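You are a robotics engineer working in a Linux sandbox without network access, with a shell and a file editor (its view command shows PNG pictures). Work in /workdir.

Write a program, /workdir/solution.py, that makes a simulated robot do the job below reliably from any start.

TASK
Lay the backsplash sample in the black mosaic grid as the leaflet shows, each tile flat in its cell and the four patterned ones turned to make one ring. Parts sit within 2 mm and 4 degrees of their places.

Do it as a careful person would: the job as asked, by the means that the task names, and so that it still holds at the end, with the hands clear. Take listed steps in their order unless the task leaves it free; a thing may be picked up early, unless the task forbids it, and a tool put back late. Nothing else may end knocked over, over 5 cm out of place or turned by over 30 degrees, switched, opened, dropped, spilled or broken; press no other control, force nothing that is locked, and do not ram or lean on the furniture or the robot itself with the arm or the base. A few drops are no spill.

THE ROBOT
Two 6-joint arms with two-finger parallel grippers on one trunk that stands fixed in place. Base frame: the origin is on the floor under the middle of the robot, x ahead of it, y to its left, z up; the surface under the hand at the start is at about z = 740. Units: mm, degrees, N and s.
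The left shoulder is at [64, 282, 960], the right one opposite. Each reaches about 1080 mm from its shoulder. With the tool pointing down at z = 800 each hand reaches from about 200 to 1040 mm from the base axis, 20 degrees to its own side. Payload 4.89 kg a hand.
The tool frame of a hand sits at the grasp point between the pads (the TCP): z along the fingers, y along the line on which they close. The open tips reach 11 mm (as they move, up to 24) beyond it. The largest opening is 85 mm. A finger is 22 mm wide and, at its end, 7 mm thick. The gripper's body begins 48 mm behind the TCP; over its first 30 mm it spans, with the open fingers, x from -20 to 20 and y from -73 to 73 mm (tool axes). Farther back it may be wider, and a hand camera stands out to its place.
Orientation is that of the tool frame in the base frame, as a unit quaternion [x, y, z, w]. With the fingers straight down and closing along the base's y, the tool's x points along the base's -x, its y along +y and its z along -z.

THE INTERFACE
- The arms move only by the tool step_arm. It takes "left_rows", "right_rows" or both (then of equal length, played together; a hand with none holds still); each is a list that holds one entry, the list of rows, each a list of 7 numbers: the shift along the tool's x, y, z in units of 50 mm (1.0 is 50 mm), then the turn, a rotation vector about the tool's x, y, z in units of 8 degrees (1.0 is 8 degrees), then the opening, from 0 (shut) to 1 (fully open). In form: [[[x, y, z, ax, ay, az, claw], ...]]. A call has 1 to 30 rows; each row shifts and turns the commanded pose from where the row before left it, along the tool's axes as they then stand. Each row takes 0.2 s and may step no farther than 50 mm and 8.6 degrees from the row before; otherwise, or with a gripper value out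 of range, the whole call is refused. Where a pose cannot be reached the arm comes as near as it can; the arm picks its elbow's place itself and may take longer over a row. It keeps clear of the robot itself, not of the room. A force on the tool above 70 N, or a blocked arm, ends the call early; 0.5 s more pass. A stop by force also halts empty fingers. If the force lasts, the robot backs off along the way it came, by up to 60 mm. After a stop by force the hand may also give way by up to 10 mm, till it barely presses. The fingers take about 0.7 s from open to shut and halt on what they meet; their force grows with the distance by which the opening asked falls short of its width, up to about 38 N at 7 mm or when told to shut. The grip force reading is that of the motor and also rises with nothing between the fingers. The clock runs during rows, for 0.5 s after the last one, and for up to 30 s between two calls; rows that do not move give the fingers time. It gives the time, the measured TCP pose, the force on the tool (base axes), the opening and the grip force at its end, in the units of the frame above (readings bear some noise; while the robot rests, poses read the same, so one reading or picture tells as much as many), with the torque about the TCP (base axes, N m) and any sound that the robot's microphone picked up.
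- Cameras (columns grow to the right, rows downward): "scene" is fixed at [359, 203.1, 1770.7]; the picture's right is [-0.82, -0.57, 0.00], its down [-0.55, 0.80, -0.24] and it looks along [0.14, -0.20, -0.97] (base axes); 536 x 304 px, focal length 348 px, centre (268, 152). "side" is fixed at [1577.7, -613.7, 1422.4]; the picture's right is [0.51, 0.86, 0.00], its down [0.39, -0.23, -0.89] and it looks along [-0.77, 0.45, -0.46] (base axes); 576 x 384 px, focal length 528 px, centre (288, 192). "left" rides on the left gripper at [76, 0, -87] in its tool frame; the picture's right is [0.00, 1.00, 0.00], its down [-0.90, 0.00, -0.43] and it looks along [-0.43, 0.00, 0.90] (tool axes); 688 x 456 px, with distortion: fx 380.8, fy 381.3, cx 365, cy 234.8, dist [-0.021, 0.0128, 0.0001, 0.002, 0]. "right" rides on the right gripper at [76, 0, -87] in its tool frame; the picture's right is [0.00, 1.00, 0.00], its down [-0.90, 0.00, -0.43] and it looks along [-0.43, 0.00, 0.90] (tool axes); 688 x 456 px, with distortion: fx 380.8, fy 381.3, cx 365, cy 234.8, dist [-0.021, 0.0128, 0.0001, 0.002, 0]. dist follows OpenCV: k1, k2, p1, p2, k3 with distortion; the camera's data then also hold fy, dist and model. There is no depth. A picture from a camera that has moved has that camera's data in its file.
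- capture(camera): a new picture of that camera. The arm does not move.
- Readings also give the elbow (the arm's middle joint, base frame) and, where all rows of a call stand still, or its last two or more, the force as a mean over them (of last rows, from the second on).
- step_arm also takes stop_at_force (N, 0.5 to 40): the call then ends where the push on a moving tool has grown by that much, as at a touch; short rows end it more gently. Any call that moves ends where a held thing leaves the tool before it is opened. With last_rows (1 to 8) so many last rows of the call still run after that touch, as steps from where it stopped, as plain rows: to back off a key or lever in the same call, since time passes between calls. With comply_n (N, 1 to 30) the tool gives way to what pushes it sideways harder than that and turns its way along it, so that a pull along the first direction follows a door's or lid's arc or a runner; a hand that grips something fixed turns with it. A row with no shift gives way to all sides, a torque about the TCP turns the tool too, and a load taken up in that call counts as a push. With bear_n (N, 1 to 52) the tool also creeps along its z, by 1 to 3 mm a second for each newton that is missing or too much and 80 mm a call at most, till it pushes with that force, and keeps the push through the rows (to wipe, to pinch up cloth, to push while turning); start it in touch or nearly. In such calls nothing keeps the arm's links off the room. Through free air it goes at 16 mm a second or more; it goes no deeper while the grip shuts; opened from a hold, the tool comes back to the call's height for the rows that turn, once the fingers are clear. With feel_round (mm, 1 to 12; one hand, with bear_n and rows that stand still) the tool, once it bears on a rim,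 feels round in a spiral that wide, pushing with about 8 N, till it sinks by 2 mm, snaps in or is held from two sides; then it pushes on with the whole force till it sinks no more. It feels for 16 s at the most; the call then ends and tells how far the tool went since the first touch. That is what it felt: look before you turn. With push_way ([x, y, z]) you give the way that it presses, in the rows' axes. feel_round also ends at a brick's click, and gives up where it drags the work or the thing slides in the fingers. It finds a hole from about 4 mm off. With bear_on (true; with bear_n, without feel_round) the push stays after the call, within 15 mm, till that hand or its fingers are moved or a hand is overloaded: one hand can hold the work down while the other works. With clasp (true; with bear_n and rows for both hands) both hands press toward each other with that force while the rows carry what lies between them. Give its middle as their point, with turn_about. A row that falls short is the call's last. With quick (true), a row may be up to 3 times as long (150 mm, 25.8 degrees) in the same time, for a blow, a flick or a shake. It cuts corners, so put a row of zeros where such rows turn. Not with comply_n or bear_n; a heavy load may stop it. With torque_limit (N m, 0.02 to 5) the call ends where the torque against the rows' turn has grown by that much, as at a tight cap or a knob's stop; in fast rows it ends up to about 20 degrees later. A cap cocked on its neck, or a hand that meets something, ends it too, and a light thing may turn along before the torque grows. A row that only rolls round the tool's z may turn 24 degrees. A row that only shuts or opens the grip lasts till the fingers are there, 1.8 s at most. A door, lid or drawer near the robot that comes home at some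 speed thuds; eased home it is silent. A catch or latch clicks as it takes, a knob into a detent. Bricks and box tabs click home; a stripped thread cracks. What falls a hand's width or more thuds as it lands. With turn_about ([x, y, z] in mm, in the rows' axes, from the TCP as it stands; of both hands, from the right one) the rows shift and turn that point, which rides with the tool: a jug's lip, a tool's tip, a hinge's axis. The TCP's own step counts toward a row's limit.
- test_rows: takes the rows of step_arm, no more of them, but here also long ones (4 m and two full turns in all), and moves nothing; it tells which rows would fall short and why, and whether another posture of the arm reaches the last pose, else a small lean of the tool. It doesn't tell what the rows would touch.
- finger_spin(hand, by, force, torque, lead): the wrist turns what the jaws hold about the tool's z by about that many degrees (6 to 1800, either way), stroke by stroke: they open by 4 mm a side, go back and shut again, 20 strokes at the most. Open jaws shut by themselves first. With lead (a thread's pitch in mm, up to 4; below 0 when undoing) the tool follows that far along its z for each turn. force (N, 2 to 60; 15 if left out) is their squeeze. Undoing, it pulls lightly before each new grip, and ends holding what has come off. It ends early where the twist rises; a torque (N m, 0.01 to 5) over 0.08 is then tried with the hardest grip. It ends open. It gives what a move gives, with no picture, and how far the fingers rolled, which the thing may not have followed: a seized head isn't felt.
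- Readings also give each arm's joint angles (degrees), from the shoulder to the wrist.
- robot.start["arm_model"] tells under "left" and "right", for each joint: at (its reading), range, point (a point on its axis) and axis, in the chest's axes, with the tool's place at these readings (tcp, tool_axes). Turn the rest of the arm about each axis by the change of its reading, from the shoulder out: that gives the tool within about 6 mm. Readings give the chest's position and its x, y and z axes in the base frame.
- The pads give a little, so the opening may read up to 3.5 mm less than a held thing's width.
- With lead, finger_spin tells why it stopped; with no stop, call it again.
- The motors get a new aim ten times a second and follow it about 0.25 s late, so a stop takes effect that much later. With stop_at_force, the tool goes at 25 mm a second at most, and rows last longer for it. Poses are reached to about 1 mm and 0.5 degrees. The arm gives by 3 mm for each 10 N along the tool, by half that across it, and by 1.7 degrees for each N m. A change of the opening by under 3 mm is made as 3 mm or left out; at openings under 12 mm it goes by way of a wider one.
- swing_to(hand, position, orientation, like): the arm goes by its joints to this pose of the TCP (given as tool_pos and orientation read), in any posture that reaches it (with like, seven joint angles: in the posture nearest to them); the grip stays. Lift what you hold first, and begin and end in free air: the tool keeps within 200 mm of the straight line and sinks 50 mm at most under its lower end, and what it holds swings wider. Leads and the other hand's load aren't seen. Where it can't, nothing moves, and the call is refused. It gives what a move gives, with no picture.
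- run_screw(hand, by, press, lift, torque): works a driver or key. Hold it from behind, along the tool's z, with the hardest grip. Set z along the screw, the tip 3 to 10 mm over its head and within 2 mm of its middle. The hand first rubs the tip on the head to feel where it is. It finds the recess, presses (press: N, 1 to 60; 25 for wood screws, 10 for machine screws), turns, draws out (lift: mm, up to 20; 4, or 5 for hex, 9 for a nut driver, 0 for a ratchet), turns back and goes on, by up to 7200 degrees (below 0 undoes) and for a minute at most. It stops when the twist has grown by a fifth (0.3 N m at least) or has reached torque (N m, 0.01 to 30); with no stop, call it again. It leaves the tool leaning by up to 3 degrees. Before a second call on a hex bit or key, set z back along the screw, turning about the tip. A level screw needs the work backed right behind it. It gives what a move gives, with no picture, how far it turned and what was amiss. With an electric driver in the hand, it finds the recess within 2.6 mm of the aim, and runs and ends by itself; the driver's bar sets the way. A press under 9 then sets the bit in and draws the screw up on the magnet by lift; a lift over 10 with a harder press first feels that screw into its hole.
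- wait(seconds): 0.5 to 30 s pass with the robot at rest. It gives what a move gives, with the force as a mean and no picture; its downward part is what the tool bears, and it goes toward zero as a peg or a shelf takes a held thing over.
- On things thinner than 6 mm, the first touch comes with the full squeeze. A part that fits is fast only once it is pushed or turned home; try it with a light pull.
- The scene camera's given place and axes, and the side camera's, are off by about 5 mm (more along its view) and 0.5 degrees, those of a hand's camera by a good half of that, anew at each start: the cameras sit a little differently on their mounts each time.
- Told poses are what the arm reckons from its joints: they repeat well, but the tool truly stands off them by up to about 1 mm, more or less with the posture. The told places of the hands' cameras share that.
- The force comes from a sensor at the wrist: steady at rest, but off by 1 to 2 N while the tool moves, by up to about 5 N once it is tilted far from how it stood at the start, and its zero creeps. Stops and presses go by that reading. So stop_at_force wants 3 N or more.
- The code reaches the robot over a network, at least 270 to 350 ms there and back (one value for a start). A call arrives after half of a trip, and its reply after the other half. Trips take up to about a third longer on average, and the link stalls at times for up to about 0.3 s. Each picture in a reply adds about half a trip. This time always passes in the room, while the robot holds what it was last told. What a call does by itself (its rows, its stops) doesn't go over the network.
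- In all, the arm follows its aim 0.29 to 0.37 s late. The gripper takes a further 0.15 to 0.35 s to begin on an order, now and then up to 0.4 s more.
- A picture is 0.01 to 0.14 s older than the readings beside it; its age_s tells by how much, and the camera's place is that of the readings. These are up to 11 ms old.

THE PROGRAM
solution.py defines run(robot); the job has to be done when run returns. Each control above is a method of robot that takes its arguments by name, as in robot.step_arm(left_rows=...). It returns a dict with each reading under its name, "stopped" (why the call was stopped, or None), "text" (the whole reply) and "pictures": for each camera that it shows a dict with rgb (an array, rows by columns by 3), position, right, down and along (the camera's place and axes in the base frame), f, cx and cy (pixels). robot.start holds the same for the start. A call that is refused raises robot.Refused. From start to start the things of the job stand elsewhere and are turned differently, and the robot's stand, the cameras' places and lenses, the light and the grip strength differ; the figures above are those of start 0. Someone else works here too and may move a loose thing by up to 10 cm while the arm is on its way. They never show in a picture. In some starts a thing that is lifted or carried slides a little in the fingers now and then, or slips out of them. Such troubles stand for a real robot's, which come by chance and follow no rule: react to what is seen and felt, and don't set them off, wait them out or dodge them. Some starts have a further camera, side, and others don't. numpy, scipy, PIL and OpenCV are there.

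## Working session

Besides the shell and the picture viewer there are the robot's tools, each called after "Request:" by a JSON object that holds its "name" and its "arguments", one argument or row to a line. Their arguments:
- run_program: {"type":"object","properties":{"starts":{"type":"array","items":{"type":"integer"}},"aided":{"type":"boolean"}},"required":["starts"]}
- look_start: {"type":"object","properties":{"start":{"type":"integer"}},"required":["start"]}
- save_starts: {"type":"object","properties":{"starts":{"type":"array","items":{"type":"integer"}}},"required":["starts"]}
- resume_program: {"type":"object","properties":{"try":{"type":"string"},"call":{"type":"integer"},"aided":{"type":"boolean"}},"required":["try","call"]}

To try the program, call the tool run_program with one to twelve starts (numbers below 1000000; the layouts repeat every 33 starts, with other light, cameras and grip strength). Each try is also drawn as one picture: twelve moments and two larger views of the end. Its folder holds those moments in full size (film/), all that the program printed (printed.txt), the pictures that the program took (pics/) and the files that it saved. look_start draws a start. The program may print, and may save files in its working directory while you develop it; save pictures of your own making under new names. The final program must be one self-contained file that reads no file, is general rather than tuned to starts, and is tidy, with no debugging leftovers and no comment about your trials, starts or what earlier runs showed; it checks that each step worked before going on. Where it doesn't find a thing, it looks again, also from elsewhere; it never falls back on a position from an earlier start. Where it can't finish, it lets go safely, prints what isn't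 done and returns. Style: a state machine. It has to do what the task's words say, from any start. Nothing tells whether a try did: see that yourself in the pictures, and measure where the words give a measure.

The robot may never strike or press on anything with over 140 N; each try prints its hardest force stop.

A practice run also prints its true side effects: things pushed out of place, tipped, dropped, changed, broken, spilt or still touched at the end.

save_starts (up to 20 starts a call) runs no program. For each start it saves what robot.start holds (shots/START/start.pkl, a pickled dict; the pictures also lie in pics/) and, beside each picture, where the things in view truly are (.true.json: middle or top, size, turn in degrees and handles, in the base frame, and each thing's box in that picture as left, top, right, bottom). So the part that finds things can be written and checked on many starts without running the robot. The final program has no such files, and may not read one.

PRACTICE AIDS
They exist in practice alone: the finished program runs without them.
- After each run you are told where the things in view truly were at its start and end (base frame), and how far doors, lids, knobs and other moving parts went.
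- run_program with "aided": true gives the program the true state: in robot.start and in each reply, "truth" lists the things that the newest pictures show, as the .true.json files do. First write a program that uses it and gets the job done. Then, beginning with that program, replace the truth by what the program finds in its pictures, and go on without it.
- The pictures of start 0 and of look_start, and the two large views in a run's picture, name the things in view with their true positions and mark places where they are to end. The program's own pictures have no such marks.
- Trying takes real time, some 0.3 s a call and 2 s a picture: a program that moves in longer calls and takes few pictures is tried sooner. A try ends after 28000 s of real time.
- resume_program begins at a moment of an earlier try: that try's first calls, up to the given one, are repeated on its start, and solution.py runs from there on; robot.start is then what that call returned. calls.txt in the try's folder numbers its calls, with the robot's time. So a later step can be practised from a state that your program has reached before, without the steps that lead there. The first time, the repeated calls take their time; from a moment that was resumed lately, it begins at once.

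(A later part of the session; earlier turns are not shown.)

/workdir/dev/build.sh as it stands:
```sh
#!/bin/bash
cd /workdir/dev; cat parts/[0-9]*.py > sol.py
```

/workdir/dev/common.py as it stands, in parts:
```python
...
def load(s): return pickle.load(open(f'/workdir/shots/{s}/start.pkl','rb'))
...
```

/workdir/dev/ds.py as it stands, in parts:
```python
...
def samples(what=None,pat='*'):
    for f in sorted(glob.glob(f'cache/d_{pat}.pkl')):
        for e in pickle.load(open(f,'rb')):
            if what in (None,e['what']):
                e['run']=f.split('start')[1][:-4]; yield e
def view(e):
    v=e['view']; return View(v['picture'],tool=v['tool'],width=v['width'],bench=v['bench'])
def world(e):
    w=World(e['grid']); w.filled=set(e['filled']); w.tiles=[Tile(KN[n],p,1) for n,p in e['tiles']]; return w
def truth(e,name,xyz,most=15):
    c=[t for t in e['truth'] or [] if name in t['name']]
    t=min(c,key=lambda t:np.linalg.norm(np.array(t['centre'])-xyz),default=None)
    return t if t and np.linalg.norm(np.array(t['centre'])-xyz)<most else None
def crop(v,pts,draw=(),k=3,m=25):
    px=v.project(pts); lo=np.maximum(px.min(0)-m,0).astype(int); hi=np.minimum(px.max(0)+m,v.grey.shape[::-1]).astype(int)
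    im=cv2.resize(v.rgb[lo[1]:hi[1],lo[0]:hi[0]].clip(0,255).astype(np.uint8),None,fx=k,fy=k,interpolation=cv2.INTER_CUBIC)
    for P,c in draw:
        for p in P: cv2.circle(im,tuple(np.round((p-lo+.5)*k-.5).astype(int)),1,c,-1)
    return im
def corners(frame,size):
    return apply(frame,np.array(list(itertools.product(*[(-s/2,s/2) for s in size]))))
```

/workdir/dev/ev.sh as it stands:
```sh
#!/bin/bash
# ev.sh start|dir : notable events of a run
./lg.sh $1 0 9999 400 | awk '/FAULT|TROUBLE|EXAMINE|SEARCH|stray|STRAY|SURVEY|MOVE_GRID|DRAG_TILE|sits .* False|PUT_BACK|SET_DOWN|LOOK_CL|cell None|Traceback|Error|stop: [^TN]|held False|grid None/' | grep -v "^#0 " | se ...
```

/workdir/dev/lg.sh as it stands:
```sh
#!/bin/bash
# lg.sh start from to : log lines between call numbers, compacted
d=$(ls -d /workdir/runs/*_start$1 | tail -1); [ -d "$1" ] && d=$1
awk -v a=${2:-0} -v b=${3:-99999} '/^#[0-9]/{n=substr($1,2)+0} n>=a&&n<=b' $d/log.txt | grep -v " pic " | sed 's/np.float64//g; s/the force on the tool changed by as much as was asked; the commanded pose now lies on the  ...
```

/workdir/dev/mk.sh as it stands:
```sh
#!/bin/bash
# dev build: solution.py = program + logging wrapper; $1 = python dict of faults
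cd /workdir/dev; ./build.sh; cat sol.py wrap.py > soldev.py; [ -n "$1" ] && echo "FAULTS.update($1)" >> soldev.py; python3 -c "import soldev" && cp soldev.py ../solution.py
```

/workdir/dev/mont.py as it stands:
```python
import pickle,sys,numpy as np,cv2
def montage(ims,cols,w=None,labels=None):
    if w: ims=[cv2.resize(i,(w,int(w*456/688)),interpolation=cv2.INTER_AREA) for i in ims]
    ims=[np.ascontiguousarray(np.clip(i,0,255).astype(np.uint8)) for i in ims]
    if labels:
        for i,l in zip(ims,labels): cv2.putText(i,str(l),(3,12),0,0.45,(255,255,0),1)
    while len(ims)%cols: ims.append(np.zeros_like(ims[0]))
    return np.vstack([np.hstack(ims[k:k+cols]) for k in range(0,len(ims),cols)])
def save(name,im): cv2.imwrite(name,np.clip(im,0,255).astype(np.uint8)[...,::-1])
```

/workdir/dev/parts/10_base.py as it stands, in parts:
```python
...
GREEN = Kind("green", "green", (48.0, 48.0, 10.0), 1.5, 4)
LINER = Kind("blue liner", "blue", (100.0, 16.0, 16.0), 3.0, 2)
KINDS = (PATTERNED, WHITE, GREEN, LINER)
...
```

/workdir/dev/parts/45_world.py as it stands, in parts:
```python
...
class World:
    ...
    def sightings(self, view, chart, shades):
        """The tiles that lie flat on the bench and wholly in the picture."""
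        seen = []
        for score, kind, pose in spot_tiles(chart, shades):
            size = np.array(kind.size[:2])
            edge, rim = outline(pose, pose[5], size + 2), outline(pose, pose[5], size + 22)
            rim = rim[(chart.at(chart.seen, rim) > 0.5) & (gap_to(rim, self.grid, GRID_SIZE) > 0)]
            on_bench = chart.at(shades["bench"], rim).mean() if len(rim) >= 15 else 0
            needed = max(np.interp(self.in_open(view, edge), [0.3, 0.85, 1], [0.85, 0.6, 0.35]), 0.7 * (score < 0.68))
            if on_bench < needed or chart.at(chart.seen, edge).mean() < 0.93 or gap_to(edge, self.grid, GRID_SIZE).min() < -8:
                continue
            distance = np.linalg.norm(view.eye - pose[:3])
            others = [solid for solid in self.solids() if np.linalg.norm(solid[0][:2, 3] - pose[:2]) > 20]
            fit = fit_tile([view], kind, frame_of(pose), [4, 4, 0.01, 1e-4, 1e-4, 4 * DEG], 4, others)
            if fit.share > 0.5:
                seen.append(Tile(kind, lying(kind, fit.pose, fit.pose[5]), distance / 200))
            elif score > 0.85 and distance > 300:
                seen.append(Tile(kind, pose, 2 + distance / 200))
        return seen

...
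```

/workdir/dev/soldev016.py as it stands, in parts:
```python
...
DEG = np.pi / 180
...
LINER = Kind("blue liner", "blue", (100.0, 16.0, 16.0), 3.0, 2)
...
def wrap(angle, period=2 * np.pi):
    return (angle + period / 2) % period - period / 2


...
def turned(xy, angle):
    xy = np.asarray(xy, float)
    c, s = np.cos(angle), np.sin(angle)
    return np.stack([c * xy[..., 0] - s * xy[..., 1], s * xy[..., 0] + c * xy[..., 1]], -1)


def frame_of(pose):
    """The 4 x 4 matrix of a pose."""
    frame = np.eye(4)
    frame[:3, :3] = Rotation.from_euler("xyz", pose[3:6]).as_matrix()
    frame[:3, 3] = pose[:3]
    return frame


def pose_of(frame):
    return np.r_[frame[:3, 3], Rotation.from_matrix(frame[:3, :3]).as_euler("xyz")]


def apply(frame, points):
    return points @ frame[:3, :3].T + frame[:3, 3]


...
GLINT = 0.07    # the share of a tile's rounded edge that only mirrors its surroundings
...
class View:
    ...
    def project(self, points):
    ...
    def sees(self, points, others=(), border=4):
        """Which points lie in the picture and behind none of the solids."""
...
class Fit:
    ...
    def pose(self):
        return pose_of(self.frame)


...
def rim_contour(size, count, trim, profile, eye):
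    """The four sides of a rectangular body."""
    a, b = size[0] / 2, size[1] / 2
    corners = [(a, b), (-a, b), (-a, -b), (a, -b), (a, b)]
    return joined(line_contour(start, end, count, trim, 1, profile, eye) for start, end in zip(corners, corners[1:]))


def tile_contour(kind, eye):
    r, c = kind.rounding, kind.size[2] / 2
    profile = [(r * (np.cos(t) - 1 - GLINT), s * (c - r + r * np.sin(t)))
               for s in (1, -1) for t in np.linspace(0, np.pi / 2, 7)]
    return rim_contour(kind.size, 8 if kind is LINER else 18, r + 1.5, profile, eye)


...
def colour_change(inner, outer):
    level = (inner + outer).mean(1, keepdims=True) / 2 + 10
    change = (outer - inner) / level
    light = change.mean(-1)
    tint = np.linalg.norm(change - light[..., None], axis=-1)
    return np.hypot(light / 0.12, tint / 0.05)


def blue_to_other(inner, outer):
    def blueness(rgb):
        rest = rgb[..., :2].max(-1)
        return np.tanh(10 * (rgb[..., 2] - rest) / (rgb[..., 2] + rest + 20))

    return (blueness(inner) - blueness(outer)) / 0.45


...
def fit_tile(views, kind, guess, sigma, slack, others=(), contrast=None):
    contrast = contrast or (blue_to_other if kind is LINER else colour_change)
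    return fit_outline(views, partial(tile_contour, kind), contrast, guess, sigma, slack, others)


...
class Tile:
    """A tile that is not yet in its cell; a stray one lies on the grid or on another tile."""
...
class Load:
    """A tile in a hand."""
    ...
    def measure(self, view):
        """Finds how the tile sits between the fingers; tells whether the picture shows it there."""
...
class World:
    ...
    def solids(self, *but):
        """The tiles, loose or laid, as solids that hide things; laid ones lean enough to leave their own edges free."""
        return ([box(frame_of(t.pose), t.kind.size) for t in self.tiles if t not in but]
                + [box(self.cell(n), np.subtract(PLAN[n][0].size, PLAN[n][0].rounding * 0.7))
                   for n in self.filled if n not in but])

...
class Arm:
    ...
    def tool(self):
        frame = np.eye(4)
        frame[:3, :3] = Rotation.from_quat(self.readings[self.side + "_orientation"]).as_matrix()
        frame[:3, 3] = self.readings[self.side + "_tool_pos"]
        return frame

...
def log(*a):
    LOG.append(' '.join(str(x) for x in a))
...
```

```bash
cd /workdir/dev; ./build.sh; cat > t13.py <<'E'
from ds import *
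import sys
def nsamples(pat='*'):
    for f in sorted(glob.glob(f'cache/n_{pat}.pkl')):
        for e in pickle.load(open(f,'rb')):
            e['run']=f.split('n_')[1][:-4]; yield e
def either(i,o): return np.maximum(blue_to_other(i,o),colour_change(i,o))
def from_bench(bench):
    def c(i,o):
        def off(rgb):
            logs=np.log(rgb+8)-np.log(bench+8)
            return np.hypot(2*(logs[...,1]-logs[...,0]),logs[...,2]-logs[...,0])
        return (off(i)-off(o))/0.1
    return c
if __name__=='__main__':
    rng=np.random.default_rng(0); R=[]
    for e in nsamples():
        if e['reach']>1000: continue
        v=view(e); w=world(e)
        for t in e['truth'] or []:
            if 'liner' not in t['name'] or t['centre'][2]>749.5 or t['tilt']>2: continue
            p=np.array([*t['centre'],0,0,t['yaw']*DEG]); dist=np.linalg.norm(v.eye-p[:3])
            if dist>520 or not v.sees(corners(frame_of(p),np.add(LINER.size,4))).all(): continue
            g=p+[*rng.uniform(-2,2,2),0,0,0,rng.uniform(-2.5,2.5)*DEG]
            others=[s for s in w.solids() if np.linalg.norm(s[0][:2,3]-p[:2])>20]; row=[dist]
            for c in (blue_to_other,colour_change,either):
                f=fit_tile([v],LINER,frame_of(g),[4,4,0.01,1e-4,1e-4,4*DEG],4,others,c)
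                d=turned(f.pose[:2]-p[:2],-p[5]); row+=[f.share,d[0],d[1],wrap(f.pose[5]-p[5],np.pi)/DEG]
            R.append((e['run'],e['call'],row))
    A=np.array([r[2] for r in R]); pickle.dump(R,open('cache/t13.pkl','wb'))
    for lo,hi in ((0,200),(200,320),(320,520)):
        B=A[(A[:,0]>lo)&(A[:,0]<=hi)]; print(lo,hi,len(B))
        for k,n in enumerate(('blue','change','either')):
            C=B[:,1+4*k:5+4*k]
            print('  ',n,'share pct',np.percentile(C[:,0],[0,5,25,50]).round(2),'<.5:',(C[:,0]<=.5).sum(),'along',np.percentile(abs(C[:,1]),[50,90,100]).round(1),'across',np.percentile(abs(C[:,2]),[50,90,100]).round(1),'yaw',np.percentile(abs(C[:,3]),[50,90,100]).round(1))
E
python3 t13.py
```

```text
0 200 38
   blue share pct [0.34 0.49 0.69 0.69] <.5: 6 along [1.  2.3 2.8] across [0.4 0.8 1.7] yaw [0.3 0.6 1.8]
   change share pct [0.47 0.53 0.66 0.72] <.5: 2 along [0.8 2.  3.1] across [0.4 0.8 1.9] yaw [0.3 0.8 2.2]
   either share pct [0.47 0.53 0.66 0.72] <.5: 2 along [0.8 2.  3.1] across [0.4 0.8 1.9] yaw [0.3 0.8 2.2]
200 320 18
   blue share pct [0.43 0.45 0.47 0.5 ] <.5: 11 along [0.6 1.2 2.4] across [0.3 0.9 1. ] yaw [0.8 1.9 2.2]
   change share pct [0.44 0.44 0.55 0.64] <.5: 4 along [0.4 1.4 1.5] across [0.5 1.1 1.4] yaw [0.5 1.6 2.1]
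   either share pct [0.44 0.44 0.55 0.64] <.5: 4 along [0.4 1.4 1.5] across [0.5 1.1 1.4] yaw [0.5 1.6 2.1]
320 520 25
   blue share pct [0.5  0.5  0.5  0.75] <.5: 8 along [0.5 1.4 1.7] across [0.6 1.4 2.2] yaw [0.4 1.6 2.8]
   change share pct [0.59 0.64 0.75 0.88] <.5: 0 along [0.8 1.6 2. ] across [0.3 0.8 1.1] yaw [0.3 0.8 1.1]
   either share pct [0.59 0.64 0.75 0.88] <.5: 0 along [0.8 1.6 2. ] across [0.3 0.8 1.1] yaw [0.3 0.8 1.1]
```

```bash
cd /workdir/dev; cat > t14.py <<'E'
from t13 import *
R=pickle.load(open('cache/t13.pkl','rb')); want={(r,c) for r,c,row in R if row[5]<0.6 and row[0]<320}
ims=[];labs=[]
for e in nsamples():
    if (e['run'],e['call']) not in want: continue
    v=view(e); w=world(e)
    for t in e['truth']:
        if 'liner' not in t['name'] or t['centre'][2]>749.5 or t['tilt']>2: continue
        p=np.array([*t['centre'],0,0,t['yaw']*DEG]); dist=np.linalg.norm(v.eye-p[:3])
        if dist>320 or not v.sees(corners(frame_of(p),np.add(LINER.size,4))).all(): continue
        others=[s for s in w.solids() if np.linalg.norm(s[0][:2,3]-p[:2])>20]
        f=fit_tile([v],LINER,frame_of(p),[4,4,0.01,1e-4,1e-4,4*DEG],4,others,colour_change)
        if f.share>.6: continue
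        F=frame_of(p); c=tile_contour(LINER,(v.eye-F[:3,3])@F[:3,:3])
        ims.append(crop(v,corners(F,LINER.size),[(v.project(apply(F,c[0])),(255,0,0)),(f.edges[0].found,(0,255,0))],k=3 if dist>200 else 2,m=14)); labs.append(f"{e['run']} {e['call']} d{dist:.0f} s{f.share:.2f}")
print(len(ims)); save('o.png',montage(ims[:12],3,480,labs[:12]))
E
python3 t14.py; cat mont.py
```

```text
7
import pickle,sys,numpy as np,cv2
def montage(ims,cols,w=None,labels=None):
    if w: ims=[cv2.resize(i,(w,int(w*456/688)),interpolation=cv2.INTER_AREA) for i in ims]
    ims=[np.ascontiguousarray(np.clip(i,0,255).astype(np.uint8)) for i in ims]
    if labels:
        for i,l in zip(ims,labels): cv2.putText(i,str(l),(3,12),0,0.45,(255,255,0),1)
    while len(ims)%cols: ims.append(np.zeros_like(ims[0]))
    return np.vstack([np.hstack(ims[k:k+cols]) for k in range(0,len(ims),cols)])
def save(name,im): cv2.imwrite(name,np.clip(im,0,255).astype(np.uint8)[...,::-1])
```

View /workdir/dev/o.png

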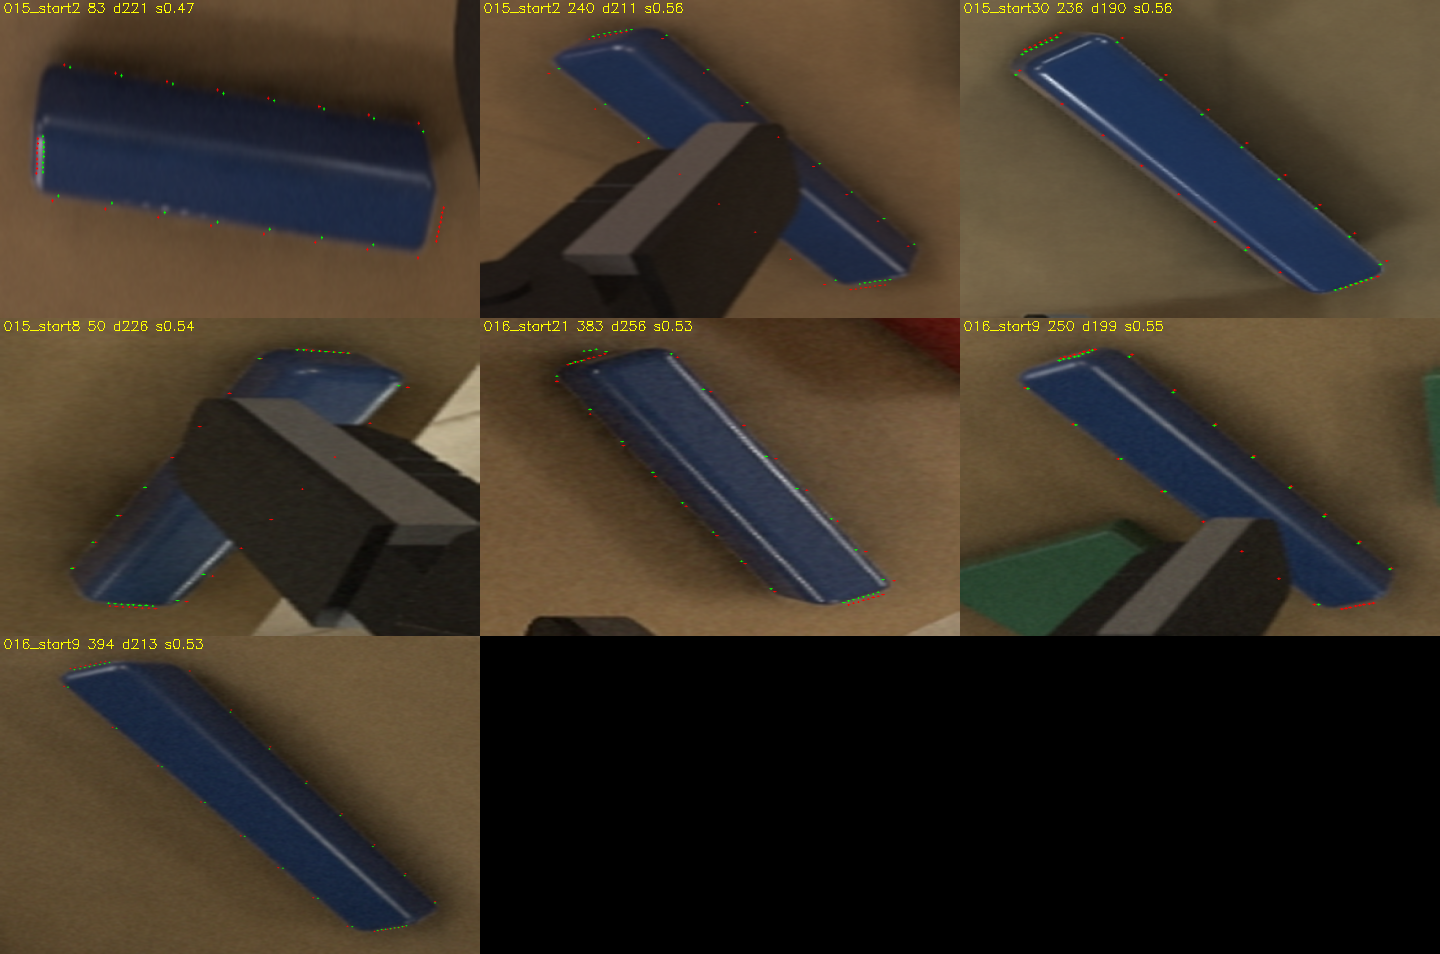

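```bash
cd /workdir/dev; cat > t15.py <<'E'
from t13 import *
rng=np.random.default_rng(0); D=[]
for e in nsamples():
    if e['reach']>1000: continue
    v=None
    for t in e['truth'] or []:
        if 'liner' not in t['name'] or t['centre'][2]>749.5 or t['tilt']>2: continue
        v=v or view(e); w=world(e)
        p=np.array([*t['centre'],0,0,t['yaw']*DEG]); dist=np.linalg.norm(v.eye-p[:3])
        if dist>520 or not v.sees(corners(frame_of(p),np.add(LINER.size,4))).all(): continue
        D.append((v,p,p+[*rng.uniform(-2,2,2),0,0,0,rng.uniform(-2.5,2.5)*DEG],[s for s in w.solids() if np.linalg.norm(s[0][:2,3]-p[:2])>20],dist))
print(t['size'] if 'size' in t else t)
for r,L,c in itertools.product((2.,3.,4.,5.),(100,99,98),(colour_change,)):
    K=replace(LINER,rounding=r,size=(L,16.,16.)); A=[]
    S.LINER=K
    for v,p,g,o,dist in D:
        f=fit_tile([v],K,frame_of(g),[4,4,0.01,1e-4,1e-4,4*DEG],4,o,c)
        d=turned(f.pose[:2]-p[:2],-p[5]); A.append([f.share,d[0],d[1],wrap(f.pose[5]-p[5],np.pi)/DEG])
    C=np.array(A)
    print(r,L,'share pct',np.percentile(C[:,0],[0,5,25,50]).round(2),'<.5:',(C[:,0]<=.5).sum(),'along',np.percentile(abs(C[:,1]),[50,90,100]).round(1),'across',np.percentile(abs(C[:,2]),[50,90,100]).round(1),'yaw',np.percentile(abs(C[:,3]),[50,90,100]).round(1))
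E
python3 t15.py
```

```text
[48.0, 48.0, 10.0]
2.0 100 share pct [0.38 0.44 0.5  0.59] <.5: 25 along [0.9 2.1 3.4] across [0.4 1.1 2.2] yaw [0.4 2.3 2.8]
2.0 99 share pct [0.38 0.47 0.59 0.69] <.5: 11 along [0.7 1.7 2.9] across [0.4 1.1 2.2] yaw [0.4 1.7 2.5]
2.0 98 share pct [0.41 0.5  0.66 0.72] <.5: 5 along [0.6 1.3 2.4] across [0.5 1.1 2.2] yaw [0.5 1.7 2.4]
3.0 100 share pct [0.44 0.5  0.66 0.72] <.5: 6 along [0.7 1.9 3.1] across [0.4 0.9 1.9] yaw [0.4 1.1 2.2]
3.0 99 share pct [0.44 0.53 0.72 0.78] <.5: 3 along [0.5 1.5 2.6] across [0.4 0.9 1.8] yaw [0.3 0.9 2.1]
3.0 98 share pct [0.5  0.54 0.75 0.94] <.5: 2 along [0.7 1.5 3.6] across [0.4 0.9 1.8] yaw [0.3 0.8 2.2]
4.0 100 share pct [0.5  0.69 0.75 0.84] <.5: 1 along [0.7 1.7 2.8] across [0.4 1.  2. ] yaw [0.3 0.7 1.9]
4.0 99 share pct [0.47 0.64 0.77 0.97] <.5: 1 along [0.6 1.6 2.3] across [0.4 1.  2. ] yaw [0.3 0.6 1.8]
4.0 98 share pct [0.5  0.62 0.75 0.91] <.5: 1 along [0.8 1.6 3.3] across [0.4 0.9 2. ] yaw [0.3 0.7 1.9]
5.0 100 share pct [0.5  0.68 0.75 0.94] <.5: 1 along [0.6 1.5 2.5] across [0.5 1.2 2.2] yaw [0.4 0.8 1.9]
5.0 99 share pct [0.5  0.59 0.75 0.91] <.5: 1 along [0.8 1.6 3.5] across [0.5 1.2 2.2] yaw [0.3 0.8 1.9]
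5.0 98 share pct [0.27 0.59 0.72 0.75] <.5: 1 along [0.6 1.8 3. ] across [0.5 1.2 1.8] yaw [0.4 0.7 3.9]
```

```bash
cd /workdir/dev; cat t11.py; cat > t16.py <<'E'
from ds import *
D=[]
for e in samples('held'):
    if e['kind']!=LINER.name: continue
    v=view(e); t=truth(e,'liner',(v.tool@e['held'])[:3,3])
    if t: D.append((e,v,t))
print(len(D))
for r in (3.,4.,4.5,5.):
    K=replace(LINER,rounding=r); S.LINER=K; A=[]
    for e,v,t in D:
        l=Load(Tile(K,np.zeros(6),1),e['quarter'],e['held'].copy()); sh=[]
        _f=S.best_fit
        def bf(*a):
            f=_f(*a); sh.append(f.share); return f
        S.best_fit=bf; ok=l.measure(v); S.best_fit=_f
        p=pose_of(v.tool@l.held); d=turned(p[:2]-t['centre'][:2],-t['yaw']*DEG); A.append([max(sh),d[0],d[1],p[2]-t['centre'][2],wrap(p[5]/DEG-t['yaw'],180),ok])
    C=np.array(A)
    print(r,'ok',C[:,5].sum(),'share',np.percentile(C[:,0],[0,5,25,50]).round(2),*[f'{n} {np.percentile(abs(C[:,k]),[50,90,100]).round(1)}' for k,n in ((1,'along'),(2,'across'),(3,'z'),(4,'yaw'))])
E
python3 t16.py
```

```text
from ds import *
import time
bad=0;n=0;t=time.time()
for e in samples('laid'):
    v=view(e); w=world(e); w.room=None
    fit=w.see_grid(v); ok=w.sits(v,e['cell']); n+=1
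    if not ok or not fit: print(e['run'],e['cell'],fit is not None,ok)
print(n,time.time()-t)
29
3.0 ok 29.0 share [0.54 0.65 0.8  0.96] along [0.4 1.3 1.7] across [0.5 1.  1.7] z [0.3 1.  4. ] yaw [0.2 0.6 0.7]
4.0 ok 29.0 share [0.54 0.62 0.71 0.92] along [0.6 1.4 1.6] across [0.5 1.2 1.8] z [0.3 0.7 4.1] yaw [0.2 0.5 0.7]
4.5 ok 29.0 share [0.54 0.56 0.68 0.92] along [0.8 1.4 1.8] across [0.5 1.2 1.8] z [0.3 0.9 1.3] yaw [0.3 0.6 0.8]
5.0 ok 29.0 share [0.54 0.54 0.71 0.88] along [0.9 1.6 2.1] across [0.5 1.1 1.8] z [0.3 0.7 3.3] yaw [0.3 0.7 0.9]
```

```bash
cd /workdir/dev; cat > t17.py <<'E'
from t13 import *
rng=np.random.default_rng(0); D=[];H=[]
for e in nsamples():
    if e['reach']>1000: continue
    v=None
    for t in e['truth'] or []:
        if 'liner' not in t['name'] or t['centre'][2]>749.5 or t['tilt']>2: continue
        v=v or view(e); w=world(e)
        p=np.array([*t['centre'],0,0,t['yaw']*DEG]); dist=np.linalg.norm(v.eye-p[:3])
        if dist>520 or not v.sees(corners(frame_of(p),np.add(LINER.size,4))).all(): continue
        D.append((v,p,p+[*rng.uniform(-2,2,2),0,0,0,rng.uniform(-2.5,2.5)*DEG],[s for s in w.solids() if np.linalg.norm(s[0][:2,3]-p[:2])>20],dist))
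for e in samples('held'):
    if e['kind']!=LINER.name: continue
    v=view(e); t=truth(e,'liner',(v.tool@e['held'])[:3,3])
    if t: H.append((e,v,t))
for ru,rl in ((3,3),(3,4),(3,5),(3,6),(3.5,5),(3.5,3.5)):
    def tc(kind,eye):
        c=8; profile=[(r*(np.cos(t)-1-GLINT),s*(c-r+r*np.sin(t))) for s,r in ((1,ru),(-1,rl)) for t in np.linspace(0,np.pi/2,7)]
        return rim_contour(kind.size,8,4.5,profile,eye)
    S.tile_contour=tc; A=[]
    for v,p,g,o,dist in D:
        f=fit_tile([v],LINER,frame_of(g),[4,4,0.01,1e-4,1e-4,4*DEG],4,o,colour_change)
        d=turned(f.pose[:2]-p[:2],-p[5]); A.append([f.share,d[0],d[1],wrap(f.pose[5]-p[5],np.pi)/DEG])
    C=np.array(A)
    print(ru,rl,'bench share',np.percentile(C[:,0],[0,5,25,50]).round(2),'<.5:',(C[:,0]<=.5).sum(),'along',np.percentile(abs(C[:,1]),[50,90,100]).round(1),'across',np.percentile(abs(C[:,2]),[50,90,100]).round(1),'yaw',np.percentile(abs(C[:,3]),[50,90,100]).round(1))
    A=[]
    for e,v,t in H:
        l=Load(Tile(LINER,np.zeros(6),1),e['quarter'],e['held'].copy()); sh=[]
        _f=S.best_fit
        def bf(*a):
            f=_f(*a); sh.append(f.share); return f
        S.best_fit=bf; ok=l.measure(v); S.best_fit=_f
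        p=pose_of(v.tool@l.held); d=turned(p[:2]-t['centre'][:2],-t['yaw']*DEG); A.append([max(sh),d[0],d[1],p[2]-t['centre'][2],wrap(p[5]/DEG-t['yaw'],180),ok])
    C=np.array(A)
    print('     held share',np.percentile(C[:,0],[0,5,25,50]).round(2),*[f'{n} {np.percentile(abs(C[:,k]),[50,90,100]).round(1)}' for k,n in ((1,'along'),(2,'across'),(3,'z'),(4,'yaw'))])
E
python3 t17.py
```

```text
3 3 bench share [0.44 0.5  0.66 0.72] <.5: 6 along [0.7 1.9 3.1] across [0.4 0.9 1.9] yaw [0.4 1.1 2.2]
     held share [0.54 0.65 0.8  0.96] along [0.4 1.3 1.7] across [0.5 1.  1.7] z [0.3 1.  4. ] yaw [0.2 0.6 0.7]
3 4 bench share [0.47 0.53 0.69 0.75] <.5: 3 along [0.6 1.7 2.8] across [0.4 0.9 1.9] yaw [0.3 0.8 2.1]
     held share [0.62 0.63 0.8  0.96] along [0.6 1.3 1.5] across [0.5 1.  1.7] z [0.3 1.  4. ] yaw [0.2 0.6 0.7]
3 5 bench share [0.41 0.53 0.72 0.75] <.5: 4 along [0.6 1.6 4. ] across [0.5 1.  2.5] yaw [0.3 0.8 3.8]
     held share [0.62 0.62 0.8  1.  ] along [0.8 1.5 1.7] across [0.5 1.  1.7] z [0.3 0.9 4. ] yaw [0.2 0.6 0.7]
3 6 bench share [0.44 0.56 0.72 0.75] <.5: 3 along [0.6 1.4 3.7] across [0.6 1.1 1.8] yaw [0.3 0.8 4.2]
     held share [0.58 0.62 0.8  0.96] along [0.9 1.7 2. ] across [0.5 1.  1.7] z [0.3 0.9 3.9] yaw [0.2 0.5 0.8]
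3.5 5 bench share [0.47 0.59 0.72 0.75] <.5: 1 along [0.6 1.5 2.5] across [0.5 0.9 2.4] yaw [0.3 0.8 3.6]
     held share [0.61 0.62 0.8  0.96] along [0.8 1.5 1.8] across [0.5 1.1 1.7] z [0.3 0.8 3.8] yaw [0.3 0.6 0.7]
3.5 3.5 bench share [0.44 0.56 0.72 0.75] <.5: 2 along [0.7 1.8 3. ] across [0.4 0.9 1.8] yaw [0.3 0.8 2.2]
     held share [0.61 0.63 0.8  0.96] along [0.6 1.2 1.6] across [0.5 1.  1.8] z [0.3 0.8 3.8] yaw [0.2 0.5 0.7]
```

```bash
cd /workdir/dev; python3 - <<'E'
import re
p='parts/10_base.py'; s=open(p).read(); s=s.replace('(100.0, 16.0, 16.0), 3.0, 2)','(100.0, 16.0, 16.0), 3.5, 2)'); open(p,'w').write(s)
p='parts/45_world.py'; s=open(p).read()
a='''4 * DEG], 4, others)
            if fit.share > 0.5:'''
b='''4 * DEG], 4, others, colour_change)
            if fit.share > (0.4 if score > 0.85 and distance < 300 else 0.5):'''
assert a in s; s=s.replace(a,b); open(p,'w').write(s)
E
./build.sh; python3 t11.py; ./ev.sh 9 150 | head -70
```

```text
4 14 True False
6 14 True False
128 14.608250141143799
#46 t=103 PICK blue liner [701.6 -58.3 748.0 72.2] ('left' 0 0) -> cell None
   #61 stop: stopped in row 4 (left hand): TOUCH [] [713.1 171.9 778.4] F [0.7 -1.5 -0.5] w 16.1
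#64 t=164 MOVE_GRID Drag None ('right' 'hook' 4 180) [790.4 -35.8 778.7 -0.6] shift [-99.0 1.0]
   #74 stop: stopped in row 6 (right hand): TOUCH [] [791.6 -36.1 779.7] F [0.4 0.3 0.7] w 0.0
  FAULT miss by [3.1 1.4] 0
  FAULT miss by [4.1 2.8] 0
   sits 4 False mis 4.1 true off [3.4 1.1 3.0] 2 tilt 6
#225 t=444 EXAMINE [('long white' [703.0 -35.0])]
   sits 4 False mis 3.8 true off [3.3 1.0 3.0] 2 tilt 6
   stray [705.3 -34.7 762.5 -5.7 -0.4 90.8] err [-0.7 -0.7 -0.5] -0.2 tilt 6
#231 t=452 DRAG_TILE Drag ('long white' [705.3 -34.7 762.5 -5.7 -0.4 90.8] True) ('left' 0 0 0) [705.3 -34.7 791.2 0.0 -0.0 -35.2] shift [-8.6 -1.0]
   #238 stop: stopped in row 5 (left hand): TOUCH [] [705.6 -34.6 792.8] F [-0.2 0.6 0.6] w 0.0
#241 t=475 EXAMINE [('long white' [701.0 -35.0])]
#301 t=574 DRAG_TILE Drag ('green' [976.8 -290.1 745.0 40.8] False) ('right' 0 0 15) [981.2 -289.4 775.7 14.9 2.1 8.1] shift [-28.2 10.3]
   #306 stop: stopped in row 6 (right hand): TOUCH [] [981.4 -289.8 776.1] F [-0.9 0.8 3.6] w 0.0
#312 t=596 PICK green [949.4 -279.0 745.0 40.8] ('right' 0 -7) -> cell None
  FAULT miss by [-1.2 5.3] -5
   sits 9 False mis 4.8 true off [0.4 3.9 3.0] -2 tilt 6
#351 t=667 EXAMINE [('green' [861.0 41.0])]
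   sits 9 False mis 5.4 true off [0.6 4.0 3.0] -2 tilt 6
   stray [861.1 44.7 763.3 7.0 1.3 -2.1] err [0.1 -0.3 0.3] 0.9 tilt 6
#357 t=674 DRAG_TILE Drag ('green' [861.1 44.7 763.3 7.0 1.3 -2.1] True) ('left' 0 0 0) [861.1 44.7 792.0 0.0 -0.0 -25.1] shift [-1.6 -9.6]
   #362 stop: stopped in row 6 (left hand): TOUCH [] [861.4 45.3 792.4] F [-0.7 1.1 2.1] w 0.0
#365 t=691 EXAMINE [('green' [860.0 40.0])]
  FAULT drop at [863.1 -43.4 811.0 0.2 0.1 79.0]
  TROUBLE the blue liner tile left the hand
#423 t=794 SEARCH [864.0 -43.0]['blue liner']
#426 t=798 EXAMINE [('blue liner' [862.0 -42.0]) ('blue liner' [660.0 -62.0]) ('blue liner' [662.0 22.0])]
   stray [862.5 -45.1 772.5 -2.3 -0.2 79.2] err [-0.5 -0.1 -0.5] 0.2
#432 t=806 PICK blue liner STRAY [862.5 -45.1 772.5 -2.3 -0.2 79.2] ('right' 0 0) -> cell 15
   see_stray True [862.9 -45.0 772.6 -2.3 -0.3 79.3] err [-0.1 0.0 -0.4] 0.3
#449 t=834 MOVE_GRID Shove None ('right' 'shove' 0 1 0) [778.8 -172.5 755.2 89.2] shift [1.1 83.0]
#461 t=855 PICK blue liner [853.8 -346.0 748.0 5.3] ('right' 0 0) -> cell None
  FAULT drop at [773.4 -262.3 811.9 -0.3 -0.2 36.0]
  TROUBLE the blue liner tile left the hand
#474 t=878 SEARCH [774.0 -263.0]['blue liner']
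#477 t=880 PICK blue liner [773.0 -262.8 748.0 38.1] ('right' 0 0) -> cell None
   sits 12 False mis 2.5 true off [-1.0 -1.1 0.0] 0
#518 t=952 EXAMINE [('blue liner' [671.0 88.0])]
   sits 11 False mis 2.2 true off [-1.6 0.3 0.0] 0
   sits 14 False mis 6.2 true off [-0.1 -0.4 0.0] 0
#530 t=973 EXAMINE [('green' [861.0 -45.0]) ('blue liner' [669.0 -15.0])]
#536 t=984 EXAMINE [('blue liner' [669.0 -15.0])]
#548 t=1005 MOVE_GRID Shove None ('left' 'shove' 0 -1 0) [786.4 171.4 755.2 -91.1] shift [-1.4 -77.7]
#566 t=1040 MOVE_GRID Shove None ('left' 'shove' 1 0 0) [627.3 -26.0 755.2 -0.9] shift [103.4 -1.6]
```

```bash
cd /workdir/dev; ./mk.sh 'dict(drop=0.05,miss=0.06)'; cp soldev.py soldev017.py; cat ev.sh
```

```text
#!/bin/bash
# ev.sh start|dir : notable events of a run
./lg.sh $1 0 9999 400 | awk '/FAULT|TROUBLE|EXAMINE|SEARCH|stray|STRAY|SURVEY|MOVE_GRID|DRAG_TILE|sits .* False|PUT_BACK|SET_DOWN|LOOK_CL|cell None|Traceback|Error|stop: [^TN]|held False|grid None/' | grep -v "^#0 " | sed 's/ 0.0 0.0//; s/ open.*-> / -> /' | cut -c1-${2:-150}
```

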